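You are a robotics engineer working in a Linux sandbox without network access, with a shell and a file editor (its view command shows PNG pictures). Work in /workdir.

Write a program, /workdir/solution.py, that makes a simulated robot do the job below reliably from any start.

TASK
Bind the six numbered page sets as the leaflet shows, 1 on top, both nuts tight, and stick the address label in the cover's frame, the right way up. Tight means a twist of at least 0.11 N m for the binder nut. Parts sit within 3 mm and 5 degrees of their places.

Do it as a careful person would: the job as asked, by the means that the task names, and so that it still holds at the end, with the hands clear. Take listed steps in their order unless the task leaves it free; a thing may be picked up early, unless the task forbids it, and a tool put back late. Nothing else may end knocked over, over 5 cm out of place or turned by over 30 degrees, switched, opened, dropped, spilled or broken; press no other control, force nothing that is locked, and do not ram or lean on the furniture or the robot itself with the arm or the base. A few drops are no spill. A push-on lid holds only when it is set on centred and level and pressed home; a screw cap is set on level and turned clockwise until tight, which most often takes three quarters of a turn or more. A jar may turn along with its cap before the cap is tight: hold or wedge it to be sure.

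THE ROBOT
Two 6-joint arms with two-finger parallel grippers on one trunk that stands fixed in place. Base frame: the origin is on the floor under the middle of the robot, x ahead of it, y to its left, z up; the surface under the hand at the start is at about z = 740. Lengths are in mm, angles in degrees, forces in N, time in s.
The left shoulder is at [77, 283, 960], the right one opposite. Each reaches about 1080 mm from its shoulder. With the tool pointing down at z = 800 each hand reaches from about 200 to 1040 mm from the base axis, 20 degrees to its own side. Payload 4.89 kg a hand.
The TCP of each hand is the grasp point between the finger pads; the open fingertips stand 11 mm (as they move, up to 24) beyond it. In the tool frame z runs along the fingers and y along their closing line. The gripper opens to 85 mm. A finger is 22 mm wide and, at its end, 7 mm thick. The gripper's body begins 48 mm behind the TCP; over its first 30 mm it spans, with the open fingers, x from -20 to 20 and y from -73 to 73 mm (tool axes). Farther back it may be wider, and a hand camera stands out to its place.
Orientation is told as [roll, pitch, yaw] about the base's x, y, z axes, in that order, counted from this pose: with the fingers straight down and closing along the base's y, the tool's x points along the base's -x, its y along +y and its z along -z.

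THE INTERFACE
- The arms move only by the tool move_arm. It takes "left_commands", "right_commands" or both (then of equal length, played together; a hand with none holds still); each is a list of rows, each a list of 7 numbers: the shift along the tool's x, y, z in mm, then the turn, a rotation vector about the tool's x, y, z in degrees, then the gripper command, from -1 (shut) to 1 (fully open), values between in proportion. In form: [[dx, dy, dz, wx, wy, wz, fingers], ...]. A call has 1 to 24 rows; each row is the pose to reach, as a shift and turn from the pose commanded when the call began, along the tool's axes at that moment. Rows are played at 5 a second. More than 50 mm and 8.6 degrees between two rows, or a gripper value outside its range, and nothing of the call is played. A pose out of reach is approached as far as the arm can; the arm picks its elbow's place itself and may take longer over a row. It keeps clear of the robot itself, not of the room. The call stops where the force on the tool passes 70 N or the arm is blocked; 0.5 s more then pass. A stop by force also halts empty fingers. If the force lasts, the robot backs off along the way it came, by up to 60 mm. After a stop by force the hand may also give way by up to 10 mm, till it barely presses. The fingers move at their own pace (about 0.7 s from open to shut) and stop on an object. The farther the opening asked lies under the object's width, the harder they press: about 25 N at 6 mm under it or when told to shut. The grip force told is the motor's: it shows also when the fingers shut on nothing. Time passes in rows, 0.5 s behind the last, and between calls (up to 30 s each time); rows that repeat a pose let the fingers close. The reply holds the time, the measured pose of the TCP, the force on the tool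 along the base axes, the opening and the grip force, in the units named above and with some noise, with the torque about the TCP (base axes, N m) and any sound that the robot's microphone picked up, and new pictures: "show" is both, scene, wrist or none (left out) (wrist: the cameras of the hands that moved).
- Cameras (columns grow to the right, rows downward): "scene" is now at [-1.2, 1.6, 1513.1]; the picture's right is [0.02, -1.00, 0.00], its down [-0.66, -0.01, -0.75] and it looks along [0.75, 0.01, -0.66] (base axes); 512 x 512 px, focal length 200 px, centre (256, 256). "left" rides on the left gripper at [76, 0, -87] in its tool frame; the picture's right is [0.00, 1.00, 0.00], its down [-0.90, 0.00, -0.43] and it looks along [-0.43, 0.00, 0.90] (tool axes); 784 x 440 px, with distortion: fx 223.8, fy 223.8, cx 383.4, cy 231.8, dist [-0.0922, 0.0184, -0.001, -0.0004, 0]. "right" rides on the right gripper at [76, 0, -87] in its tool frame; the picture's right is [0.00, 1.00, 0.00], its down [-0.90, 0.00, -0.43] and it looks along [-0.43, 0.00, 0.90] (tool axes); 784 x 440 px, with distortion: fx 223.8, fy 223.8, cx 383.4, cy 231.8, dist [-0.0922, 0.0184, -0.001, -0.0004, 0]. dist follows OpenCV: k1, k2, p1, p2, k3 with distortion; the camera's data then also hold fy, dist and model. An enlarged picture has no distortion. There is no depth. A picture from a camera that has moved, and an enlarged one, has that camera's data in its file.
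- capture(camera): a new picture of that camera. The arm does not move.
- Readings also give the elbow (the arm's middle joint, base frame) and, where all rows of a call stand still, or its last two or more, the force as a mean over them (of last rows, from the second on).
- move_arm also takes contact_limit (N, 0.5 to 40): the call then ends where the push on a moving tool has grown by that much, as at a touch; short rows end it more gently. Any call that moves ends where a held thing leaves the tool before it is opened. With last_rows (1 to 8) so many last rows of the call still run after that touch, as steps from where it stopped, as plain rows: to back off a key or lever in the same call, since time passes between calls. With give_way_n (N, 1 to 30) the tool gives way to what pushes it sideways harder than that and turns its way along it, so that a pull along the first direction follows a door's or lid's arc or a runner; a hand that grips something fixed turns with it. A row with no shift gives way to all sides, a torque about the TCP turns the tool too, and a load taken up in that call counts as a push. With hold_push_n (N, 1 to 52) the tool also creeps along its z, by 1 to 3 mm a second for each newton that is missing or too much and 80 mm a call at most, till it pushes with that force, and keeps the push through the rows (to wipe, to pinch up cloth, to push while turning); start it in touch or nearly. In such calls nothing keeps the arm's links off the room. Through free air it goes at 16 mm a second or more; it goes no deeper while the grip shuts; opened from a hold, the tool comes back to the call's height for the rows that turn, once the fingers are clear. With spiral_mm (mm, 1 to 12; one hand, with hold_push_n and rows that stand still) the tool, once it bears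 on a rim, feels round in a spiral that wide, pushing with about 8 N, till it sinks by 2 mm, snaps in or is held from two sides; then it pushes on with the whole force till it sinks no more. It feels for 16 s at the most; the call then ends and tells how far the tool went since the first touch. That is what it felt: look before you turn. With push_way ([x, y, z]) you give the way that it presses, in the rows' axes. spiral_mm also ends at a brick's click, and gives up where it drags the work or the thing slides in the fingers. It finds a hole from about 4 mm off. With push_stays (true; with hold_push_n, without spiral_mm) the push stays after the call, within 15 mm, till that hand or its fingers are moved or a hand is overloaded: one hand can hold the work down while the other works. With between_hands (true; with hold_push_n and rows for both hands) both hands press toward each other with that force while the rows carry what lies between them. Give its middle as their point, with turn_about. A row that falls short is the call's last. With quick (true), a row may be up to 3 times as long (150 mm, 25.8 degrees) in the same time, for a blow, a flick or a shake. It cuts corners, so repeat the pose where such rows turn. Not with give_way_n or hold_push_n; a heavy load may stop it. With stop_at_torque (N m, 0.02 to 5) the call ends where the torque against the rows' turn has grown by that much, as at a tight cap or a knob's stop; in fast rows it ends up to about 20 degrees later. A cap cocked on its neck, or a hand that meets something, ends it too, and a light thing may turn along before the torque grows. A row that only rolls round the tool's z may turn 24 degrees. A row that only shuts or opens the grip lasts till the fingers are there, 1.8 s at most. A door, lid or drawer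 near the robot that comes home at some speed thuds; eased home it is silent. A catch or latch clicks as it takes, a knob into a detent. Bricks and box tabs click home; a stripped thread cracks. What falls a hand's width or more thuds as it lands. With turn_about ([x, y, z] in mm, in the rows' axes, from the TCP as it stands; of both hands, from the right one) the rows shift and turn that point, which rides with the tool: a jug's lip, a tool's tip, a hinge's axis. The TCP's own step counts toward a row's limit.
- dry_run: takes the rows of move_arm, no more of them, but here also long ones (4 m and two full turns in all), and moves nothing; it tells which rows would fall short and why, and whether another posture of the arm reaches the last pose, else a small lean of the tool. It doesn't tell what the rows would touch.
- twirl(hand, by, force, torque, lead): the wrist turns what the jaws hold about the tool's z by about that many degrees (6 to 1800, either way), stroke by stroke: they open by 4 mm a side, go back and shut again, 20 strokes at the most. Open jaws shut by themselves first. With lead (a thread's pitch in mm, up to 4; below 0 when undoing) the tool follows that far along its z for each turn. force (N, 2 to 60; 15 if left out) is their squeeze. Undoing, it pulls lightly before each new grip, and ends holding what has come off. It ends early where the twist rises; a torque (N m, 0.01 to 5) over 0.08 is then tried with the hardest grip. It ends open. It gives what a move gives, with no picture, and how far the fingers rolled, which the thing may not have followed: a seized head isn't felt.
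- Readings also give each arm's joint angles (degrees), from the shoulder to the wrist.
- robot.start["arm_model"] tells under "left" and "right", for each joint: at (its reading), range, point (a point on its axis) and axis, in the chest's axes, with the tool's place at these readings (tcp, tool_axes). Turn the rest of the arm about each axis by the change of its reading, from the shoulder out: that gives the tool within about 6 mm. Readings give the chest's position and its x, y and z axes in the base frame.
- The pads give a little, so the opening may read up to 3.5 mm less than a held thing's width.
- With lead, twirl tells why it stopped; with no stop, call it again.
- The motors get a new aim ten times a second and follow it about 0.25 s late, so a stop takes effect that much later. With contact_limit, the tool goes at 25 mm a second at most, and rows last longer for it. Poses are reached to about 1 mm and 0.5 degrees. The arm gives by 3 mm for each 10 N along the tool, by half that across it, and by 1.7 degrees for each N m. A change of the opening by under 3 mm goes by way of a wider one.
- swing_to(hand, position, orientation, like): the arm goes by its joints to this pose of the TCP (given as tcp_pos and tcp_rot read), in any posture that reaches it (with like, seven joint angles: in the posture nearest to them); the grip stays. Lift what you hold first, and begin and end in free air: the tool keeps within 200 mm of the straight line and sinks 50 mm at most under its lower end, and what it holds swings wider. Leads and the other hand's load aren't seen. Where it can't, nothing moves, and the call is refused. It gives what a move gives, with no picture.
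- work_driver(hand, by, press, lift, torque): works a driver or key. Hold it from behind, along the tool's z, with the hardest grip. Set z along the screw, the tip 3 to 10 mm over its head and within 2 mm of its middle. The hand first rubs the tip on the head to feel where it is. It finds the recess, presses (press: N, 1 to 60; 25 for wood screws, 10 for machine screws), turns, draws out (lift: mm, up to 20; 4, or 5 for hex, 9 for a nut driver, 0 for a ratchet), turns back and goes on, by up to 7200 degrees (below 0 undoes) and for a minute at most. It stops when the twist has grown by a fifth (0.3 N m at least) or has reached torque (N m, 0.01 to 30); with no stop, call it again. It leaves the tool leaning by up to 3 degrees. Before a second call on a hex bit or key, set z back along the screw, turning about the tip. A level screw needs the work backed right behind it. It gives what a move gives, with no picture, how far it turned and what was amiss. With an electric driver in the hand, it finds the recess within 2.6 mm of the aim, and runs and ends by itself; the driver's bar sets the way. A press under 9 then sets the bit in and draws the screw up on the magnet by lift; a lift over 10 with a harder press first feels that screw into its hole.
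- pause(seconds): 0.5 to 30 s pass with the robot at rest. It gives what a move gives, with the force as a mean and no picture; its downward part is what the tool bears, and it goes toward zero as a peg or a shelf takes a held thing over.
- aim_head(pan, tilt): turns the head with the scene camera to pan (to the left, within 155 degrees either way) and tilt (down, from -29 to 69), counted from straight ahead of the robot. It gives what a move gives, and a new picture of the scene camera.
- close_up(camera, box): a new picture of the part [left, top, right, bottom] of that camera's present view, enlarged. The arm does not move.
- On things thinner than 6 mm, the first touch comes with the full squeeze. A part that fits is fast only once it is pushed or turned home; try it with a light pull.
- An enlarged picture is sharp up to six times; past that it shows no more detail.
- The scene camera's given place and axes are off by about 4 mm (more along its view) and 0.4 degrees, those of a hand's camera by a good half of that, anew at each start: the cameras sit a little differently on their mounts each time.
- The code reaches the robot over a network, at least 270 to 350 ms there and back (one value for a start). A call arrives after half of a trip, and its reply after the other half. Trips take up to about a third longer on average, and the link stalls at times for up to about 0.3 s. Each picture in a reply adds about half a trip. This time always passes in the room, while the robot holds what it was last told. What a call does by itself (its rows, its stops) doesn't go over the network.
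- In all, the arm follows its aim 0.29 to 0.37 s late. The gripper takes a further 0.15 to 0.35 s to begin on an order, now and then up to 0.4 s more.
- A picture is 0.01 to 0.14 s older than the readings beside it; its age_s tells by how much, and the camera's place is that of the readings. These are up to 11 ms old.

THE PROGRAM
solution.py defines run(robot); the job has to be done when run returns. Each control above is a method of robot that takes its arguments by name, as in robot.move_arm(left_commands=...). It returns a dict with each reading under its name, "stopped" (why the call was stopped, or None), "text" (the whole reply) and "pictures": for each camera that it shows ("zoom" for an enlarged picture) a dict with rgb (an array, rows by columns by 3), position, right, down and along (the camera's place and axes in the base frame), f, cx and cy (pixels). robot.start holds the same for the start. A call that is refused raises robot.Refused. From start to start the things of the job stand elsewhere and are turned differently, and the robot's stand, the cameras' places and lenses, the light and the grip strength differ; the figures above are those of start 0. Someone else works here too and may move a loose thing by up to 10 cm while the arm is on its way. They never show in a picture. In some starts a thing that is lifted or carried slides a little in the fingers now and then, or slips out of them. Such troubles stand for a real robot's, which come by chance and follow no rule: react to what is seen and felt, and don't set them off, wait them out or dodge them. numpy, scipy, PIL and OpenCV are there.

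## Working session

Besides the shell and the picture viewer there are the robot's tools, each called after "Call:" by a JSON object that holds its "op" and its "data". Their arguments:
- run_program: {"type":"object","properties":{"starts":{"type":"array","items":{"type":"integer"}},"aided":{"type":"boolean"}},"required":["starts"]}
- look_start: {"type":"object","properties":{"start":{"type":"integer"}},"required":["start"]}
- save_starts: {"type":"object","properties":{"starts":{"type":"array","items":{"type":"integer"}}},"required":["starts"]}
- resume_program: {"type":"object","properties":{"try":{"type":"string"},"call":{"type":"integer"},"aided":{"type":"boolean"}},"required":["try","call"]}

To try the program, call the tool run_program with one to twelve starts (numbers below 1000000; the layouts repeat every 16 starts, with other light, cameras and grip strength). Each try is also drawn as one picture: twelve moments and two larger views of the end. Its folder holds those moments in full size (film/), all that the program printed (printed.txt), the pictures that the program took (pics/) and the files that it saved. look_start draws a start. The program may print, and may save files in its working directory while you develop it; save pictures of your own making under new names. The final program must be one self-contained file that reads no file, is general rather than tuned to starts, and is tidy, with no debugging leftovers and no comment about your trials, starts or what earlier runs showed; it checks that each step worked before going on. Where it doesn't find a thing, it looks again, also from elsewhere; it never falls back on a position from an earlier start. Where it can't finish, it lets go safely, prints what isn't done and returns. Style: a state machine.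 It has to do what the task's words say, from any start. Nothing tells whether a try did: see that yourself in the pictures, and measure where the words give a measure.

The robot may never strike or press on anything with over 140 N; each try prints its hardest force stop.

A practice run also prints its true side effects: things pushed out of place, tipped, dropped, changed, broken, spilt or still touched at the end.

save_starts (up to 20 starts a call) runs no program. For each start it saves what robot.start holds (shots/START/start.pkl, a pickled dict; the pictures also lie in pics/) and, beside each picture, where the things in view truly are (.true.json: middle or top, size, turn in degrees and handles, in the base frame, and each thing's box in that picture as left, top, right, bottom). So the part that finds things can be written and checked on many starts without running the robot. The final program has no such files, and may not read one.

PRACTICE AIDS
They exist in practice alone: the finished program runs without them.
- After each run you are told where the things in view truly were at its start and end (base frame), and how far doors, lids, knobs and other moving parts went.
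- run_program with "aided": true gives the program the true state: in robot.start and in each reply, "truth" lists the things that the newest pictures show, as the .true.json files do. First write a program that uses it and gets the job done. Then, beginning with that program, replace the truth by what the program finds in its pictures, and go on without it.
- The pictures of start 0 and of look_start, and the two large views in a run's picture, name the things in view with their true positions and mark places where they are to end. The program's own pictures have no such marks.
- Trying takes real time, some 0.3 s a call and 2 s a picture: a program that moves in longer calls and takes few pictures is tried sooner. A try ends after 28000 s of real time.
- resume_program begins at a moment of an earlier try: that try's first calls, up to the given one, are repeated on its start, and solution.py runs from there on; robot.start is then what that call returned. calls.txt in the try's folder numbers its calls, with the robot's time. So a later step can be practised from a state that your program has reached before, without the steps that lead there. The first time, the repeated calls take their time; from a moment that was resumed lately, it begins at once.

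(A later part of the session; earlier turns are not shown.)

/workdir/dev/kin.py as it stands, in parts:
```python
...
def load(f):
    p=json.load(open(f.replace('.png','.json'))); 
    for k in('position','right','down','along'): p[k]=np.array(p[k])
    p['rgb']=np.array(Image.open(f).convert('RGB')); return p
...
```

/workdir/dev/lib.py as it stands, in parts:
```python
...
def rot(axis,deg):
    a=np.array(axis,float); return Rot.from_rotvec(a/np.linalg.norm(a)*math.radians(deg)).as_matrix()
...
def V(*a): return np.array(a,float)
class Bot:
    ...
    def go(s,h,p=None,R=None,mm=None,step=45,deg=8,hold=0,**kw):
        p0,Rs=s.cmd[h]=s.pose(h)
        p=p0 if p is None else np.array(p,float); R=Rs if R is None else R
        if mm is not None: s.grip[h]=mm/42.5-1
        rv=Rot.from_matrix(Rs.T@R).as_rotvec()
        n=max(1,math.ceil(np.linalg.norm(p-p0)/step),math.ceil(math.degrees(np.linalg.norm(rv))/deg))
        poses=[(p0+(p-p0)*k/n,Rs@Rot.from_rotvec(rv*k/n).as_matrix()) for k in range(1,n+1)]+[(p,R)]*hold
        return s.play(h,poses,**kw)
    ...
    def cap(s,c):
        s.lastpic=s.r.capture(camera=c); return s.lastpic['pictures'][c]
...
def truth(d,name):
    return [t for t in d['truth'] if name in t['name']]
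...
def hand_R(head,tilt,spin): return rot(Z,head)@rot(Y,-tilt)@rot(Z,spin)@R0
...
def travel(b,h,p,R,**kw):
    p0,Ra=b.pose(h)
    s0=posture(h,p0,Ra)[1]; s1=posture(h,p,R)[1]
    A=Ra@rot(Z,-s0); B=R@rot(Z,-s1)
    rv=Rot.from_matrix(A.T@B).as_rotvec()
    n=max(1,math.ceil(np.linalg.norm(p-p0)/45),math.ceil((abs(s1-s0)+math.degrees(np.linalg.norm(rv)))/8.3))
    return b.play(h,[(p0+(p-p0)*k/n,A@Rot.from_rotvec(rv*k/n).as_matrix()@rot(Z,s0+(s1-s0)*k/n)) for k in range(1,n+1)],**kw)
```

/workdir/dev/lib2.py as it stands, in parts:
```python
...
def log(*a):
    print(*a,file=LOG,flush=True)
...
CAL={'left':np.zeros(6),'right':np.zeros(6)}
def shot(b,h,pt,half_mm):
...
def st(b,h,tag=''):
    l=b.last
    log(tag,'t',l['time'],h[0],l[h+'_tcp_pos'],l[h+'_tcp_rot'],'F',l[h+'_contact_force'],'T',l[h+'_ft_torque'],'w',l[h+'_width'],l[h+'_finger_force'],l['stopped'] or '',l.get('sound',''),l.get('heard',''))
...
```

```bash
cd /workdir; ls; ls dev runs; wc -l dev/*.py; cat dev/lib.py
```

```text
dev
pics
runs
shots
solution.py
start0
dev:
e1.py
e2.py
e3.py
e4.py
e5.py
e6.py
e7.py
e8.py
kin.py
lib.py
lib2.py
mont.py
vis.py

runs:
002_start3
003_start3
004_start3
005_start3
006_start1
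006_start10
006_start3
006_start6
007_start3
008_start3
009_start3
010_start3
   27 dev/e1.py
   33 dev/e2.py
   27 dev/e3.py
   21 dev/e4.py
   10 dev/e5.py
   66 dev/e6.py
   19 dev/e7.py
   35 dev/e8.py
   48 dev/kin.py
   91 dev/lib.py
  131 dev/lib2.py
   14 dev/mont.py
   55 dev/vis.py
  577 total
import numpy as np, cv2, math
from scipy.spatial.transform import Rotation as Rot
R0=np.diag([-1.,1.,-1.])
def rpy(r,p,y): return Rot.from_euler('xyz',[r,p,y],degrees=True).as_matrix()@R0
def to_rpy(R): return Rot.from_matrix(R@R0).as_euler('xyz',degrees=True)
def rot(axis,deg):
    a=np.array(axis,float); return Rot.from_rotvec(a/np.linalg.norm(a)*math.radians(deg)).as_matrix()
X,Y,Z=np.eye(3)
def V(*a): return np.array(a,float)
class Bot:
    def __init__(s,robot):
        s.r=robot; s.last=robot.start; s.cmd={}; s.grip={}
        for h in('left','right'):
            s.cmd[h]=s.pose(h); s.grip[h]=1.0 if s.last[h+'_width']>80 else (-1.0 if s.last[h+'_finger_force']>3 else s.last[h+'_width']/42.5-1)
    def pose(s,h): return np.array(s.last[h+'_tcp_pos'],float),rpy(*s.last[h+'_tcp_rot'])
    def say(s,h,tag=''):
        l=s.last
        print(tag,'t',l['time'],h,l[h+'_tcp_pos'],l[h+'_tcp_rot'],'F',l[h+'_contact_force'],'T',l[h+'_ft_torque'],'w',l[h+'_width'],l[h+'_finger_force'],'J',l[h+'_joint angles'],l['stopped'])
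    def go(s,h,p=None,R=None,mm=None,step=45,deg=8,hold=0,**kw):
        p0,Rs=s.cmd[h]=s.pose(h)
        p=p0 if p is None else np.array(p,float); R=Rs if R is None else R
        if mm is not None: s.grip[h]=mm/42.5-1
        rv=Rot.from_matrix(Rs.T@R).as_rotvec()
        n=max(1,math.ceil(np.linalg.norm(p-p0)/step),math.ceil(math.degrees(np.linalg.norm(rv))/deg))
        poses=[(p0+(p-p0)*k/n,Rs@Rot.from_rotvec(rv*k/n).as_matrix()) for k in range(1,n+1)]+[(p,R)]*hold
        return s.play(h,poses,**kw)
    def play(s,h,poses,**kw):
        for i in range(0,len(poses),24):
            p0,Rs=s.pose(h)
            rows=[list(Rs.T@(q-p0))+list(np.degrees(Rot.from_matrix(Rs.T@Q).as_rotvec()))+[s.grip[h]] for q,Q in poses[i:i+24]]
            rows=[[float(v) for v in r] for r in rows]
            s.last=s.r.move_arm(**{h+'_commands':rows},**kw)
            s.cmd[h]=poses[i:i+24][-1]
            if s.last['stopped']:
                s.cmd[h]=s.pose(h); print('STOP',s.last['stopped']); break
        return s.last
    def swing(s,h,p,R,like=None):
        kw={} if like is None else {'like':list(like)}
        s.last=s.r.swing_to(hand=h,position=[float(v) for v in p],orientation=[float(v) for v in to_rpy(R)],**kw)
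        s.cmd[h]=(np.array(p,float),R); return s.last
    def wait(s,t=0.5):
        s.last=s.r.pause(seconds=t); return s.last
    def fingers(s,h,mm):
        s.grip[h]=mm/42.5-1
        s.last=s.r.move_arm(**{h+'_commands':[[0,0,0,0,0,0,s.grip[h]]]*2}); return s.last
    def tr(s,name):
        print([(t['name'],t['centre'],t['yaw'],t['tilt'],t['foot_top_z']) for t in s.lastpic.get('truth',[]) if name in t['name']])
    def cap(s,c):
        s.lastpic=s.r.capture(camera=c); return s.lastpic['pictures'][c]
    def zoom(s,c,box):
        return s.r.close_up(camera=c,box=[int(round(b)) for b in box])['pictures']['zoom']
    def look(s,c,pt,half=60,pic=None):
        pic=pic or s.cap(c)
        u,v=project(pic,pt)
        H,W=pic['rgb'].shape[:2]
        hx=half*W/H
        u=min(max(u,hx),W-hx); v=min(max(v,half),H-half)
        return s.zoom(c,[u-hx,v-half,u+hx,v+half])
def project(pic,P):
    d=np.asarray(P,float)-pic['position']
    z=d@np.array(pic['along']); x=d@np.array(pic['right'])/z; y=d@np.array(pic['down'])/z
    if pic.get('dist') is not None:
        k1,k2,p1,p2,k3=pic['dist']; r2=x*x+y*y; g=1+k1*r2+k2*r2*r2+k3*r2**3
        x,y=x*g+2*p1*x*y+p2*(r2+2*x*x),y*g+p1*(r2+2*y*y)+2*p2*x*y
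    return np.stack([pic['cx']+pic['f']*x,pic['cy']+pic.get('fy',pic['f'])*y],-1)
def truth(d,name):
    return [t for t in d['truth'] if name in t['name']]
CAM_AT=V(76,0,-87); CAM_ALONG=V(-0.4305,0,0.9026); CAM_DOWN=V(-0.9026,0,-0.4305)
BASE={'left':V(60,420,960),'right':V(60,-420,960)}
def posture(h,p,R):
    w=p-242*R[:,2]; d=w-BASE[h]; r=math.hypot(d[0],d[1]); off=134 if h=='right' else -134
    head=math.atan2(d[1],d[0])-math.asin(off/r)
    n=V(-math.sin(head),math.cos(head),0); a=np.cross(R[:,2],n); a/=np.linalg.norm(a)
    e=w-100*a-off*n-BASE[h]
    spin=math.degrees(math.atan2(np.cross(-a,R[:,0])@R[:,2],-a@R[:,0]))
    return 817-np.linalg.norm(e),spin
def hand_R(head,tilt,spin): return rot(Z,head)@rot(Y,-tilt)@rot(Z,spin)@R0
def heading(h,p): return math.degrees(math.atan2(p[1]-BASE[h][1],p[0]-BASE[h][0]))
def view(h,M,spin,tilt,dist=190,off=5):
    for t in range(tilt,70,3):
        R=hand_R(heading(h,M),t,spin)
        d=CAM_ALONG*math.cos(math.radians(off))-CAM_DOWN*math.sin(math.radians(off))
        p=M-R@(CAM_AT+dist*d)
        if posture(h,p,R)[0]>20: return p,R
def travel(b,h,p,R,**kw):
    p0,Ra=b.pose(h)
    s0=posture(h,p0,Ra)[1]; s1=posture(h,p,R)[1]
    A=Ra@rot(Z,-s0); B=R@rot(Z,-s1)
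    rv=Rot.from_matrix(A.T@B).as_rotvec()
    n=max(1,math.ceil(np.linalg.norm(p-p0)/45),math.ceil((abs(s1-s0)+math.degrees(np.linalg.norm(rv)))/8.3))
    return b.play(h,[(p0+(p-p0)*k/n,A@Rot.from_rotvec(rv*k/n).as_matrix()@rot(Z,s0+(s1-s0)*k/n)) for k in range(1,n+1)],**kw)
```

```bash
cd /workdir; cat dev/lib2.py
```

```text
from scipy.optimize import least_squares
import pickle
LOG=open('log.txt','w')
def log(*a):
    print(*a,file=LOG,flush=True)
np.set_printoptions(precision=2,suppress=True,linewidth=170)
def unit(v): return v/np.linalg.norm(v)
def ortho(pic,origin,u,v,half,res):
    nu,nv=int(round(half[0]/res)),int(round(half[1]/res))
    a,b=np.meshgrid(np.arange(-nu,nu+1)*res,np.arange(-nv,nv+1)*res)
    P=origin+a[...,None]*u+b[...,None]*v
    uv=project(pic,P).astype(np.float32)-0.5
    return cv2.remap(pic['rgb'].astype(np.float32),uv[...,0],uv[...,1],cv2.INTER_CUBIC,borderMode=cv2.BORDER_REPLICATE)
def peak(S):
    j,i=np.unravel_index(np.argmax(S),S.shape)
    di=dj=0
    if 0<i<S.shape[1]-1: di=0.5*(S[j,i-1]-S[j,i+1])/(S[j,i-1]-2*S[j,i]+S[j,i+1]-1e-9)
    if 0<j<S.shape[0]-1: dj=0.5*(S[j-1,i]-S[j+1,i])/(S[j-1,i]-2*S[j,i]+S[j+1,i]-1e-9)
    return np.array([i+di,j+dj])-(np.array(S.shape[::-1])-1)/2,S[j,i]
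def edge_kernel(d,w=1,s=0.35):
    K=-d*np.exp(-d*d/(2*s*s))*w; K[K>0]/=K[K>0].sum(); K[K<0]/=-K[K<0].sum(); return K.astype(np.float32)
def tip(pic,guess,reach=12,res=0.15,L=8,r=2.5):
    im=ortho(pic,guess,X,Y,(reach+8,reach+8),res)
    f=np.log(im.min(2).clip(0)+15)
    c=pic['position']; foot=(c-guess)[:2]*L/(c[2]-guess[2]+L)
    n=int(8/res); a,b=np.meshgrid(np.arange(-n,n+1)*res,np.arange(-n,n+1)*res)
    t=np.clip((a*foot[0]+b*foot[1])/(foot@foot+1e-9),0,1)
    K=edge_kernel(np.hypot(a-t*foot[0],b-t*foot[1])-r,np.where(t<0.99,1,0.2))
    q,s=peak(cv2.matchTemplate(f,K,cv2.TM_CCORR))
    return guess+V(q[0],q[1],0)*res,s
def hole(pic,guess,u,v,reach=7,res=0.15,r=3.4):
    im=ortho(pic,guess,u,v,(reach+5,reach+5),res)
    l=np.log(cv2.GaussianBlur(im,(0,0),1).clip(0)+15)
    f=np.linalg.norm(l-np.median(l.reshape(-1,3),0),axis=2).clip(0,0.4).astype(np.float32)
    n=int(5/res); a,b=np.meshgrid(np.arange(-n,n+1)*res,np.arange(-n,n+1)*res)
    q,s=peak(cv2.matchTemplate(f,edge_kernel(np.hypot(a,b)-r),cv2.TM_CCORR))
    return guess+(q[0]*u+q[1]*v)*res,s
def fixcam(pic,x):
    C=np.stack([pic['right'],pic['down'],pic['along']],1); D=C@Rot.from_rotvec(np.radians(x[3:6])).as_matrix()
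    return dict(pic,position=pic['position']+C@x[:3],right=D[:,0],down=D[:,1],along=D[:,2])
LENS={}
CAL={'left':np.zeros(6),'right':np.zeros(6)}
def shot(b,h,pt,half_mm):
    if h not in LENS: LENS[h]=b.r.start['pictures'].get(h) or b.cap(h)
    p,R=b.pose(h)
    cam=dict(LENS[h],position=p+R@CAM_AT,right=R[:,1],down=R@CAM_DOWN,along=R@CAM_ALONG)
    half=max(37,min(219,cam['f']*half_mm/((pt-cam['position'])@cam['along'])))
    u,v=project(cam,pt); hx=half*784/440
    u=min(max(u,hx),784-hx); v=min(max(v,half),440-half)
    b.lastpic=b.r.close_up(camera=h,box=[int(round(q)) for q in(u-hx,v-half,u+hx,v+half)])
    return fixcam(b.lastpic['pictures']['zoom'],CAL[h])
def calibrate(b,h,M):
    obs=[]
    for spin,tilt in((90,15),(-20,5),(-90,15),(-150,30)):
        if spin==-20: continue
        p,R=view(h,M,spin,tilt,dist=190 if spin!=-150 else 240)
        travel(b,h,p,R)
        pic=shot(b,h,M,55)
        for sg in(-1,1):
            q,s=tip(pic,M+40*sg*Y); obs.append((pic,sg,q)); log('tip',q,s)
    def res(x):
        out=[]
        for pic,sg,p in obs:
            C=np.stack([pic['right'],pic['down'],pic['along']],1)
            d=C@Rot.from_rotvec(np.radians(x[3:6])).apply(C.T@(p-pic['position']))
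            o=pic['position']+C@x[:3]
            q=o+d*(M[2]-o[2])/d[2]
            t=M[:2]+x[6:8]+sg*40*V(-math.sin(x[8]/57.3),math.cos(x[8]/57.3))
            out+=list((q[:2]-t)/0.15)
        return np.r_[out,x[:3]/2,x[3:6]/0.25]
    r=least_squares(res,np.zeros(9)); log('cal',r.x,'res',r.fun[:-6]*0.15)
    CAL[h]=r.x[:6]
    return M+V(r.x[6],r.x[7],0),r.x[8]
def st(b,h,tag=''):
    l=b.last
    log(tag,'t',l['time'],h[0],l[h+'_tcp_pos'],l[h+'_tcp_rot'],'F',l[h+'_contact_force'],'T',l[h+'_ft_torque'],'w',l[h+'_width'],l[h+'_finger_force'],l['stopped'] or '',l.get('sound',''),l.get('heard',''))
def path(b,h,ways,step=45,deg=8.2,**kw):
    p0,Ra=b.pose(h); poses=[]
    for p,R in ways:
        rv=Rot.from_matrix(Ra.T@R).as_rotvec()
        n=max(1,math.ceil(np.linalg.norm(p-p0)/step),math.ceil(math.degrees(np.linalg.norm(rv))/deg))
        poses+=[(p0+(p-p0)*k/n,Ra@Rot.from_rotvec(rv*k/n).as_matrix()) for k in range(1,n+1)]
        p0,Ra=p,R
    return b.play(h,poses,**kw)
def settle(b,h,p,R,tol=0.5,n=5,tag='settle',zw=1):
    for k in range(n):
        q,Q=b.pose(h)
        e=(p-q)*V(1,1,zw); a=np.degrees(Rot.from_matrix(R@Q.T).as_rotvec())
        log(tag,e,a)
        if np.linalg.norm(e)<tol and np.linalg.norm(a)<0.25: return
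        b.go(h,p,R)
def trr(b,name):
    log([(t['name'],t['centre'],t['yaw'],t['tilt'],t['foot_top_z']) for t in b.lastpic.get('truth',[]) if name in t['name']])
def sheet(b,name,xs,ys,zb,k,M,yaw):
    L='left'
    top=zb+148
    for lean in range(0,40,10):
        Rg=rot(X,-lean)@rpy(0,0,90)
        if posture(L,V(xs,ys,top+5+45),Rg)[0]>8: break
    G=V(xs,ys,top+5); bottom=V(xs,ys,zb)
    b.grip[L]=16/42.5-1
    path(b,L,[(V(xs-60,ys,top+110),rot(Y,-20)@Rg),(G+V(0,0,40),Rg)]); st(b,L,'hover')
    b.go(L,G,Rg,step=15); st(b,L,'down')
    b.fingers(L,0); st(b,L,'shut')
    G,Rg=b.pose(L)
    def at(bot,th): Q=rot(Y,-th); return bot+Q@(G-bottom),Q@Rg
    path(b,L,[at(bottom+V(0,0,45),0),at(bottom+V(8,0,80),10),at(bottom+V(5,0,125),25),at(bottom+V(0,0,185),45),
              at(V(min(xs,M[0]-150),ys-80,960),65),at(V(M[0]-170,M[1]+60,950),78),at(V(M[0]-120,M[1],870),80),at(V(M[0]+12,M[1],846),80)])
    st(b,L,'over')
    p,R=b.pose(L); Q=R@Rg.T
    n=Q@X; u=Q@-Z; v=Q@Y
    Hm=p+Q@(bottom+V(0,0,12)-G); Hm=Hm-n*((Hm-p)@n)+1.2*n
    pic=shot(b,'right',Hm,55); trr(b,name)
    H=[]
    for sg in(-1,1):
        q,s=hole(pic,Hm+40*sg*v,u,v); log('hole',q,q-Hm-40*sg*v,s); H.append(q-1.2*n)
    log('spacing',np.linalg.norm(H[1]-H[0]))
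    v=unit(H[1]-H[0]); F=np.stack([np.cross(v,n),v,n],1); Hm=(H[0]+H[1])/2
    Ft=rot(Z,yaw)@rot(Y,10)
    Q=Ft@F.T; Rt=Q@R; off=Q@(p-Hm)
    tgt=lambda z: V(M[0],M[1],z)+off
    b.go(L,tgt(840),Rt)
    settle(b,L,tgt(840),Rt)
    st(b,L,'above')
    for z in(836,833,830,802+2.4*k+7):
        b.go(L,tgt(z),Rt,step=3); st(b,L,'z%d '%z+str(b.pose(L)[0]-tgt(z)))
    b.fingers(L,10); st(b,L,'open')
    p,R=b.pose(L)
    b.go(L,p+Q@F[:,0]*-50,R,step=10); st(b,L,'back')
    shot(b,'right',M-V(50,0,20),110); trr(b,name)
    path(b,L,[(V(M[0]-300,M[1]+40,930),rot(Y,10)@R),(V(M[0]-260,M[1]+200,1020),rot(Y,40)@R)]); st(b,L,'away')
```

```bash
cd /workdir; cat dev/e5.py; echo ------; cat dev/e6.py; echo ------; cat dev/e8.py
```

```text
def run(robot):
    b=Bot(robot)
    c=[t for t in robot.start['truth'] if 'yellow' in t['name']][0]['centre']
    M=V(c[0]+123+62,c[1]-290,834.3)
    b.go('left',[600,380,1100],rpy(0,0,90))
    M,yaw=calibrate(b,'right',M)
    log('M',M,yaw,'CAL',CAL)
    for k,(name,slot) in enumerate((('purple',3),('blue',1),('green',4),('yellow',0),('orange',5),('red',2),('cover',6))):
        log('==',name)
        sheet(b,name,c[0]+34*slot,c[1],748+4*slot,k,M,yaw)
------
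def run(robot):
    b=Bot(robot); h='right'
    CAL['right']=V(-0.62,-1.92,2.16,-0.03,-0.29,0.01)
    M=V(872,0,834.3)
    pic=shot(b,h,M,55)
    P=[tip(pic,M+40*sg*Y)[0] for sg in(-1,1)]; log('posts',P)
    M=(P[0]+P[1])/2; yaw=math.degrees(math.atan2(*(P[1]-P[0])[1::-1])); log(M,yaw)
    b.go('left',[560,380,1100],rpy(0,0,90))
    B=V(921,-261,749); ang=-22
    d=rot(Z,ang)@X
    R=hand_R(ang,15,180)
    b.grip[h]=40/42.5-1
    travel(b,h,B+V(-20,0,170),R)
    b.go(h,B+V(0,0,70),R); st(b,h,'hover')
    pic=shot(b,h,B,70)
    H=[hole(pic,B+40*sg*d,X,Y) for sg in(-1,1)]; log('barholes',H)
    B=(H[0][0]+H[1][0])/2; d=unit(H[1][0]-H[0][0]); ang=math.degrees(math.atan2(d[1],d[0]))
    R=hand_R(ang,15,180)
    b.fingers(h,0); st(b,h,'shut in air')
    b.go(h,V(B[0],B[1],775)-20*R[:,2]+V(0,0,0),R)
    b.go(h,V(B[0],B[1],745)-20*R[:,2],R,contact_limit=3); st(b,h,'touch bar top with shut tips')
    b.go(h,b.pose(h)[0]+V(0,0,25),R)
    b.fingers(h,30)
    G=V(B[0],B[1],745)-20*R[:,2]+V(0,0,2)
    b.go(h,G+V(0,0,10),R); b.go(h,G,R,step=5); st(b,h,'down')
    shot(b,h,B,60)
    b.fingers(h,0); st(b,h,'shut')
    G,R=b.pose(h)
    b.go(h,G+V(0,0,130),R); st(b,h,'lift')
    p,Q=b.pose(h); T=Q@R.T
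    pic=shot(b,h,p+T@(B+20*d-G),60); trr(b,'bar')
    q,s=hole(pic,p+T@(B+40*d-G),T@X,T@Y); log('in hand',q-(p+T@(B+40*d-G)),s)
    loc=Q.T@(q-p); loc[1]=0
    Rt=hand_R(yaw,15,180)
    tgt=lambda z: V(P[1][0],P[1][1],z+9)-Rt@loc
    travel(b,h,V(800,-150,930),Rt)
    b.go(h,tgt(850),Rt); st(b,h,'over')
    pic=shot(b,h,M+20*Y,60); trr(b,'bar')
    b.go(h,tgt(839),Rt); settle(b,h,tgt(839),Rt,tol=0.7,n=3)
    for z in(834,830,825,821):
        b.go(h,tgt(z),Rt,step=3); st(b,h,'z%d '%z+str(b.pose(h)[0]-tgt(z)))
    b.fingers(h,30); st(b,h,'open')
    b.go(h,b.pose(h)[0]+V(0,0,60)-30*Rt[:,2],Rt)
    pic=shot(b,h,M,80); trr(b,'bar')
    # nut
    N=V(788,-243,753)
    R=hand_R(0,0,0)
    b.grip[h]=45/42.5-1
    travel(b,h,V(788,-243,900),R)
    b.go(h,N+V(25,0,60),R)
    pic=shot(b,h,N,30)
    q,s=hole(pic,N,X,Y,r=3.0); log('nut',q,s); N=q
    b.go(h,N+V(0,0,30),R); b.go(h,N+V(0,0,12),R,step=6); st(b,h,'down')
    b.fingers(h,0); st(b,h,'shut')
    G,R=b.pose(h)
    b.go(h,G+V(0,0,130),R); st(b,h,'lift')
    p,Q=b.pose(h); T=Q@R.T
    pic=shot(b,h,p+T@(N-G),25); trr(b,'nut')
    q,s=hole(pic,p+T@(N-G),T@X,T@Y,r=3.0); log('in hand',q-(p+T@(N-G)),s)
    loc=Q.T@(q-p); log(loc); loc[1]=0
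    Rt=hand_R(0,0,0)
    tgt=lambda z: V(P[0][0],P[0][1],z+13)-Rt@loc
    b.go(h,tgt(860),Rt)
    pic=shot(b,h,P[0]+V(0,0,12),30)
    b.go(h,tgt(839),Rt); settle(b,h,tgt(839),Rt,tol=0.7,n=3)
    pic=shot(b,h,P[0],30)
------
def run(robot):
    b=Bot(robot); h='right'
    CAL['right']=V(-0.62,-1.92,2.16,-0.03,-0.29,0.01)
    p,R=b.pose(h); st(b,h)
    def nut(): log('   ',[(t['centre'],t['yaw'],t['tilt'],t['foot_top_z']) for t in b.last.get('truth',[]) if ('nut' in t['name'] and t['centre'][2]>800) or 'post' in t['name']])
    b.go(h,p-V(0,0,8.5),R,step=2); st(b,h,'push'); nut()
    b.fingers(h,36); st(b,h,'open'); nut()
    b.go(h,p+V(0,0,30),R); nut()
    pic=shot(b,h,V(872,-39,846),30)
    N,s=hole(pic,V(872.6,-39,846),X,Y,r=3.0); log('nut',N,s)
    P=V(872.6,-39,0)
    tilt=25; hd=heading(h,P); A=60
    def pose(a,zb):
        R=hand_R(hd+a,tilt,0); return V(P[0],P[1],zb+6.5)-23.5*R[:,2],R
    zb=833
    p,R=pose(A,zb); b.go(h,p+V(0,0,30),R); b.go(h,p,R,step=10); st(b,h,'ready')
    def twist():
        l=b.last; F=V(*l[h+'_contact_force']); T=V(*l[h+'_ft_torque']); return T[2]+np.cross((b.pose(h)[0]-P)/1000,F)[2]
    for k in range(22):
        b.grip[h]=-1
        b.play(h,[b.pose(h)]+[pose(a,zb) for a in np.linspace(A,-A,16)[1:]],stop_at_torque=0.12); st(b,h,'stroke %d %.3f'%(k,twist())); nut()
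        if b.last['stopped']:
            a=math.degrees(math.atan2(*b.pose(h)[1][1::-1,2]))-hd
            b.wait(0.5); log('twist',twist())
            if zb<829.3: break
        zb-=0.8*2*A/360
        b.grip[h]=36/42.5-1
        a=math.degrees(math.atan2(*b.pose(h)[1][1::-1,2]))-hd
        b.play(h,[b.pose(h)]+[pose(a,zb) for a in np.linspace(a,A,6)[1:]]+[pose(A,zb)],quick=True); st(b,h,'   back'); 
    b.grip[h]=36/42.5-1
    b.play(h,[b.pose(h)]+[pose(a,zb) for a in np.linspace(a,A,6)[1:]]+[pose(A,zb)],quick=True)
    b.fingers(h,0)
    for a in np.arange(A,-A,-6):
        b.play(h,[pose(a,zb)]); st(b,h,'creep %d %.3f'%(a,twist())); nut()
    log(b.last['text'])
```

View /workdir/start0/pics/000_scene.png

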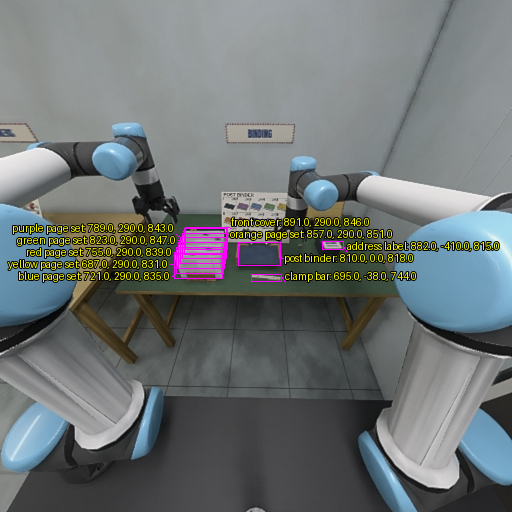

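```bash
cd /workdir; ls runs/010_start3 runs/010_start3/film runs/006_start3/pics; cat shots/3/pics/000_scene.true.json | python3 -c "
import json,sys
d=json.load(sys.stdin)
for t in (d if isinstance(d,list) else d.get('things',d)): print(t)
"
```

```text
runs/006_start3/pics:
000_left.json
000_left.png
000_right.json
000_right.png
000_scene.json
000_scene.png
004_scene.json
004_scene.png
005_zoom.json
005_zoom.png
006_left.json
006_left.png
007_right.json
007_right.png
010_right.json
010_right.png
011_zoom.json
011_zoom.png
013_right.json
013_right.png
014_zoom.json
014_zoom.png
017_right.json
017_right.png
018_zoom.json
018_zoom.png
020_right.json
020_right.png
021_zoom.json
021_zoom.png

runs/010_start3:
calls.txt
film
film.png
log.txt
pics
printed.txt
solution.py

runs/010_start3/film:
00_303s.png
01_320s.png
02_338s.png
03_338s.png
04_358s.png
05_380s.png
06_402s.png
07_425s.png
08_450s.png
09_450s.png
10_474s.png
11_489s.png
{'name': 'red page set', 'centre': [755.0, 290.0, 839.0], 'size': [210.0, 166.0, 2.0], 'yaw': -90.0, 'tilt': 92, 'foot_top_z': [756.0, 922.0], 'box': [183, 254, 231, 283]}
{'name': 'orange page set', 'centre': [857.0, 290.0, 851.0], 'size': [210.0, 166.0, 2.0], 'yaw': -90.0, 'tilt': 92, 'foot_top_z': [768.0, 934.0], 'box': [189, 239, 233, 267]}
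{'name': 'yellow page set', 'centre': [687.0, 290.0, 831.0], 'size': [210.0, 166.0, 2.0], 'yaw': -90.0, 'tilt': 92, 'foot_top_z': [748.0, 914.0], 'box': [178, 265, 228, 294]}
{'name': 'green page set', 'centre': [823.0, 290.0, 847.0], 'size': [210.0, 166.0, 2.0], 'yaw': -90.0, 'tilt': 92, 'foot_top_z': [764.0, 930.0], 'box': [187, 244, 232, 272]}
{'name': 'blue page set', 'centre': [721.0, 290.0, 835.0], 'size': [210.0, 166.0, 2.0], 'yaw': -90.0, 'tilt': 92, 'foot_top_z': [752.0, 918.0], 'box': [181, 260, 229, 288]}
{'name': 'purple page set', 'centre': [789.0, 290.0, 843.0], 'size': [210.0, 166.0, 2.0], 'yaw': -90.0, 'tilt': 92, 'foot_top_z': [760.0, 926.0], 'box': [185, 250, 232, 277]}
{'name': 'front cover', 'centre': [891.0, 290.0, 846.0], 'size': [214.0, 148.0, 2.0], 'yaw': -90.0, 'tilt': 92, 'foot_top_z': [772.0, 920.0], 'box': [191, 238, 235, 263]}
{'name': 'address label', 'centre': [869.0, -389.0, 815.0], 'size': [100.0, 68.0, 0.0], 'yaw': -84.0, 'tilt': 0, 'foot_top_z': [815.0, 816.0], 'box': [334, 258, 358, 267]}
{'name': 'clamp bar', 'centre': [921.0, -261.0, 744.0], 'size': [150.0, 18.0, 9.0], 'yaw': -22.0, 'tilt': 0, 'foot_top_z': [740.0, 749.0], 'box': [311, 257, 321, 275]}
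{'name': 'binder nut', 'centre': [721.0, -178.0, 746.0], 'size': [24.0, 24.0, 13.0], 'yaw': 172.0, 'tilt': 0, 'foot_top_z': [740.0, 753.0]}
{'name': 'binder nut', 'centre': [788.0, -243.0, 746.0], 'size': [24.0, 24.0, 13.0], 'yaw': 129.0, 'tilt': 0, 'foot_top_z': [740.0, 753.0]}
{'name': 'post binder', 'centre': [810.0, 0.0, 818.0], 'size': [214.0, 152.0, 36.0], 'yaw': -90.0, 'tilt': 0, 'foot_top_z': [800.0, 836.0], 'box': [246, 256, 291, 281]}
```

```bash
cd /workdir; cat > dev/e9.py <<'EOF'
def run(robot):
    b=Bot(robot); h='right'
    CAL['right']=V(-0.62,-1.92,2.16,-0.03,-0.29,0.01)
    t=truth(robot.start,'label')[0]; log(t)
    C=V(*t['centre']); yaw=t['yaw']+90
    u=rot(Z,yaw)@X; v=rot(Z,yaw)@Y
    E=C-34*u
    R=hand_R(yaw,20,0); travel(b,h,C+V(-60,0,150),R); shot(b,h,C,80)
    for tilt in (60,90):
        R=hand_R(yaw,tilt,0); b.go(h,E-90*u+V(0,0,40 if tilt==60 else -20),R); st(b,h); shot(b,h,C,70)
    R=hand_R(yaw,90,90); travel(b,h,E-90*u+V(0,0,0),R); st(b,h); shot(b,h,C,70); b.cap(h)
    R=hand_R(yaw,90,-90); travel(b,h,E-90*u+V(0,0,0),R); st(b,h); shot(b,h,C,70); b.cap(h); b.cap('scene')
EOF
cat dev/lib.py dev/lib2.py dev/e9.py > solution.py
```

```text
(no output)
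```

Call:
{"op": "run_program", "data": {"starts": [3], "aided": true}}

```text
start 3: the program ran to its end; ended at 17 s after 13 calls; force stops 2, the hardest at 70 N; side effects: none; picture: runs/011_start3/film.png
truly, at the start (base frame, mm): red page set middle [755.0, 290.0, 839.0], turned -90.0 degrees; orange page set middle [857.0, 290.0, 851.0], turned -90.0 degrees; yellow page set middle [687.0, 290.0, 831.0], turned -90.0 degrees; green page set middle [823.0, 290.0, 847.0], turned -90.0 degrees; blue page set middle [721.0, 290.0, 835.0], turned -90.0 degrees; purple page set middle [789.0, 290.0, 843.0], turned -90.0 degrees; front cover middle [891.0, 290.0, 846.0], turned -90.0 degrees; address label middle [869.0, -389.0, 815.0], turned -84.0 degrees; clamp bar middle [921.0, -261.0, 744.0], turned -22.0 degrees; binder nut middle [721.0, -178.0, 746.0], turned 172.0 degrees; binder nut middle [788.0, -243.0, 746.0], turned 129.0 degrees; post binder middle [810.0, 0.0, 818.0], turned -90.0 degrees
truly, at the end (base frame, mm): red page set middle [755.0, 290.0, 839.0], turned -90.0 degrees; orange page set middle [857.0, 290.0, 851.0], turned -90.0 degrees; yellow page set middle [687.0, 290.0, 831.0], turned -90.0 degrees; green page set middle [823.0, 290.0, 847.0], turned -90.0 degrees; blue page set middle [721.0, 290.0, 835.0], turned -90.0 degrees; purple page set middle [789.0, 290.0, 843.0], turned -90.0 degrees; front cover middle [891.0, 290.0, 846.0], turned -90.0 degrees; address label middle [869.0, -389.0, 815.0], turned -84.0 degrees; clamp bar middle [921.0, -261.0, 744.0], turned -22.0 degrees; binder nut middle [721.0, -178.0, 746.0], turned 172.0 degrees; binder nut middle [788.0, -243.0, 746.0], turned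 129.0 degrees; label feeder middle [918.0, -384.0, 777.0], turned -84.0 degrees; post binder middle [810.0, 0.0, 818.0], turned -90.0 degrees
STOP stopped in row 4 (right hand): the force on the tool passed its limit at 70 N (the readings are from after the stop); the commanded pose is now the measured one
STOP stopped in row 15 (right hand): the force on the tool passed its limit at 70 N (the readings are from after the stop); the commanded pose is now the measured one
```

```bash
cd /workdir; cat runs/011_start3/log.txt; ls runs/011_start3/pics; cat dev/mont.py; python3 dev/mont.py /tmp/m.png 2 0.9 runs/011_start3/pics/*zoom.png runs/011_start3/pics/01*right.png
```

```text
{'name': 'address label', 'centre': [869.0, -389.0, 815.0], 'size': [100.0, 68.0, 0.0], 'yaw': -84.0, 'tilt': 0, 'foot_top_z': [815.0, 816.0]}
 t 5.1 r [746.6, -401.0, 855.0] [-0.7, -60.2, 6.3] F [0.1, -0.8, 0.2] T [0.01, 0.02, -0.02] w 85.3 0.0   
 t 7.3 r [746.3, -401.0, 818.3] [-0.5, -80.2, 6.4] F [-0.1, -0.6, -0.5] T [-0.03, 0.03, -0.03] w 85.3 0.1 stopped in row 4 (right hand): the force on the tool passed its limit at 70 N (the readings are from after the stop); the commanded pose is now the measured one  
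 t 11.1 r [745.7, -402.6, 814.4] [-90.6, 0.1, 96.1] F [-0.2, 1.2, -0.4] T [-0.03, 0.02, -0.03] w 85.3 0.1   
 t 15.9 r [743.3, -406.1, 826.2] [67.1, -75.1, -58.1] F [-0.9, -0.6, 0.5] T [0.0, 0.08, 0.0] w 85.3 0.0 stopped in row 15 (right hand): the force on the tool passed its limit at 70 N (the readings are from after the stop); the commanded pose is now the measured one  
000_left.json
000_left.png
000_right.json
000_right.png
000_scene.json
000_scene.png
002_zoom.json
002_zoom.png
005_zoom.json
005_zoom.png
007_zoom.json
007_zoom.png
010_zoom.json
010_zoom.png
011_right.json
011_right.png
013_zoom.json
013_zoom.png
014_right.json
014_right.png
016_scene.json
016_scene.png
import sys
from PIL import Image, ImageDraw
def mont(files,out,cols=2,scale=1.0):
    ims=[Image.open(f).convert('RGB') for f in files]
    ims=[i.resize((int(i.width*scale),int(i.height*scale)),Image.LANCZOS) for i in ims]
    w=max(i.width for i in ims);h=max(i.height for i in ims)
    rows=(len(ims)+cols-1)//cols
    W=Image.new('RGB',(w*cols,h*rows))
    for k,i in enumerate(ims):
        ImageDraw.Draw(i).text((3,3),files[k].split('/')[-1],fill=(255,255,0))
        W.paste(i,((k%cols)*w,(k//cols)*h))
    W.save(out)
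if __name__=='__main__':
    mont(sys.argv[4:],sys.argv[1],int(sys.argv[2]),float(sys.argv[3]))
```

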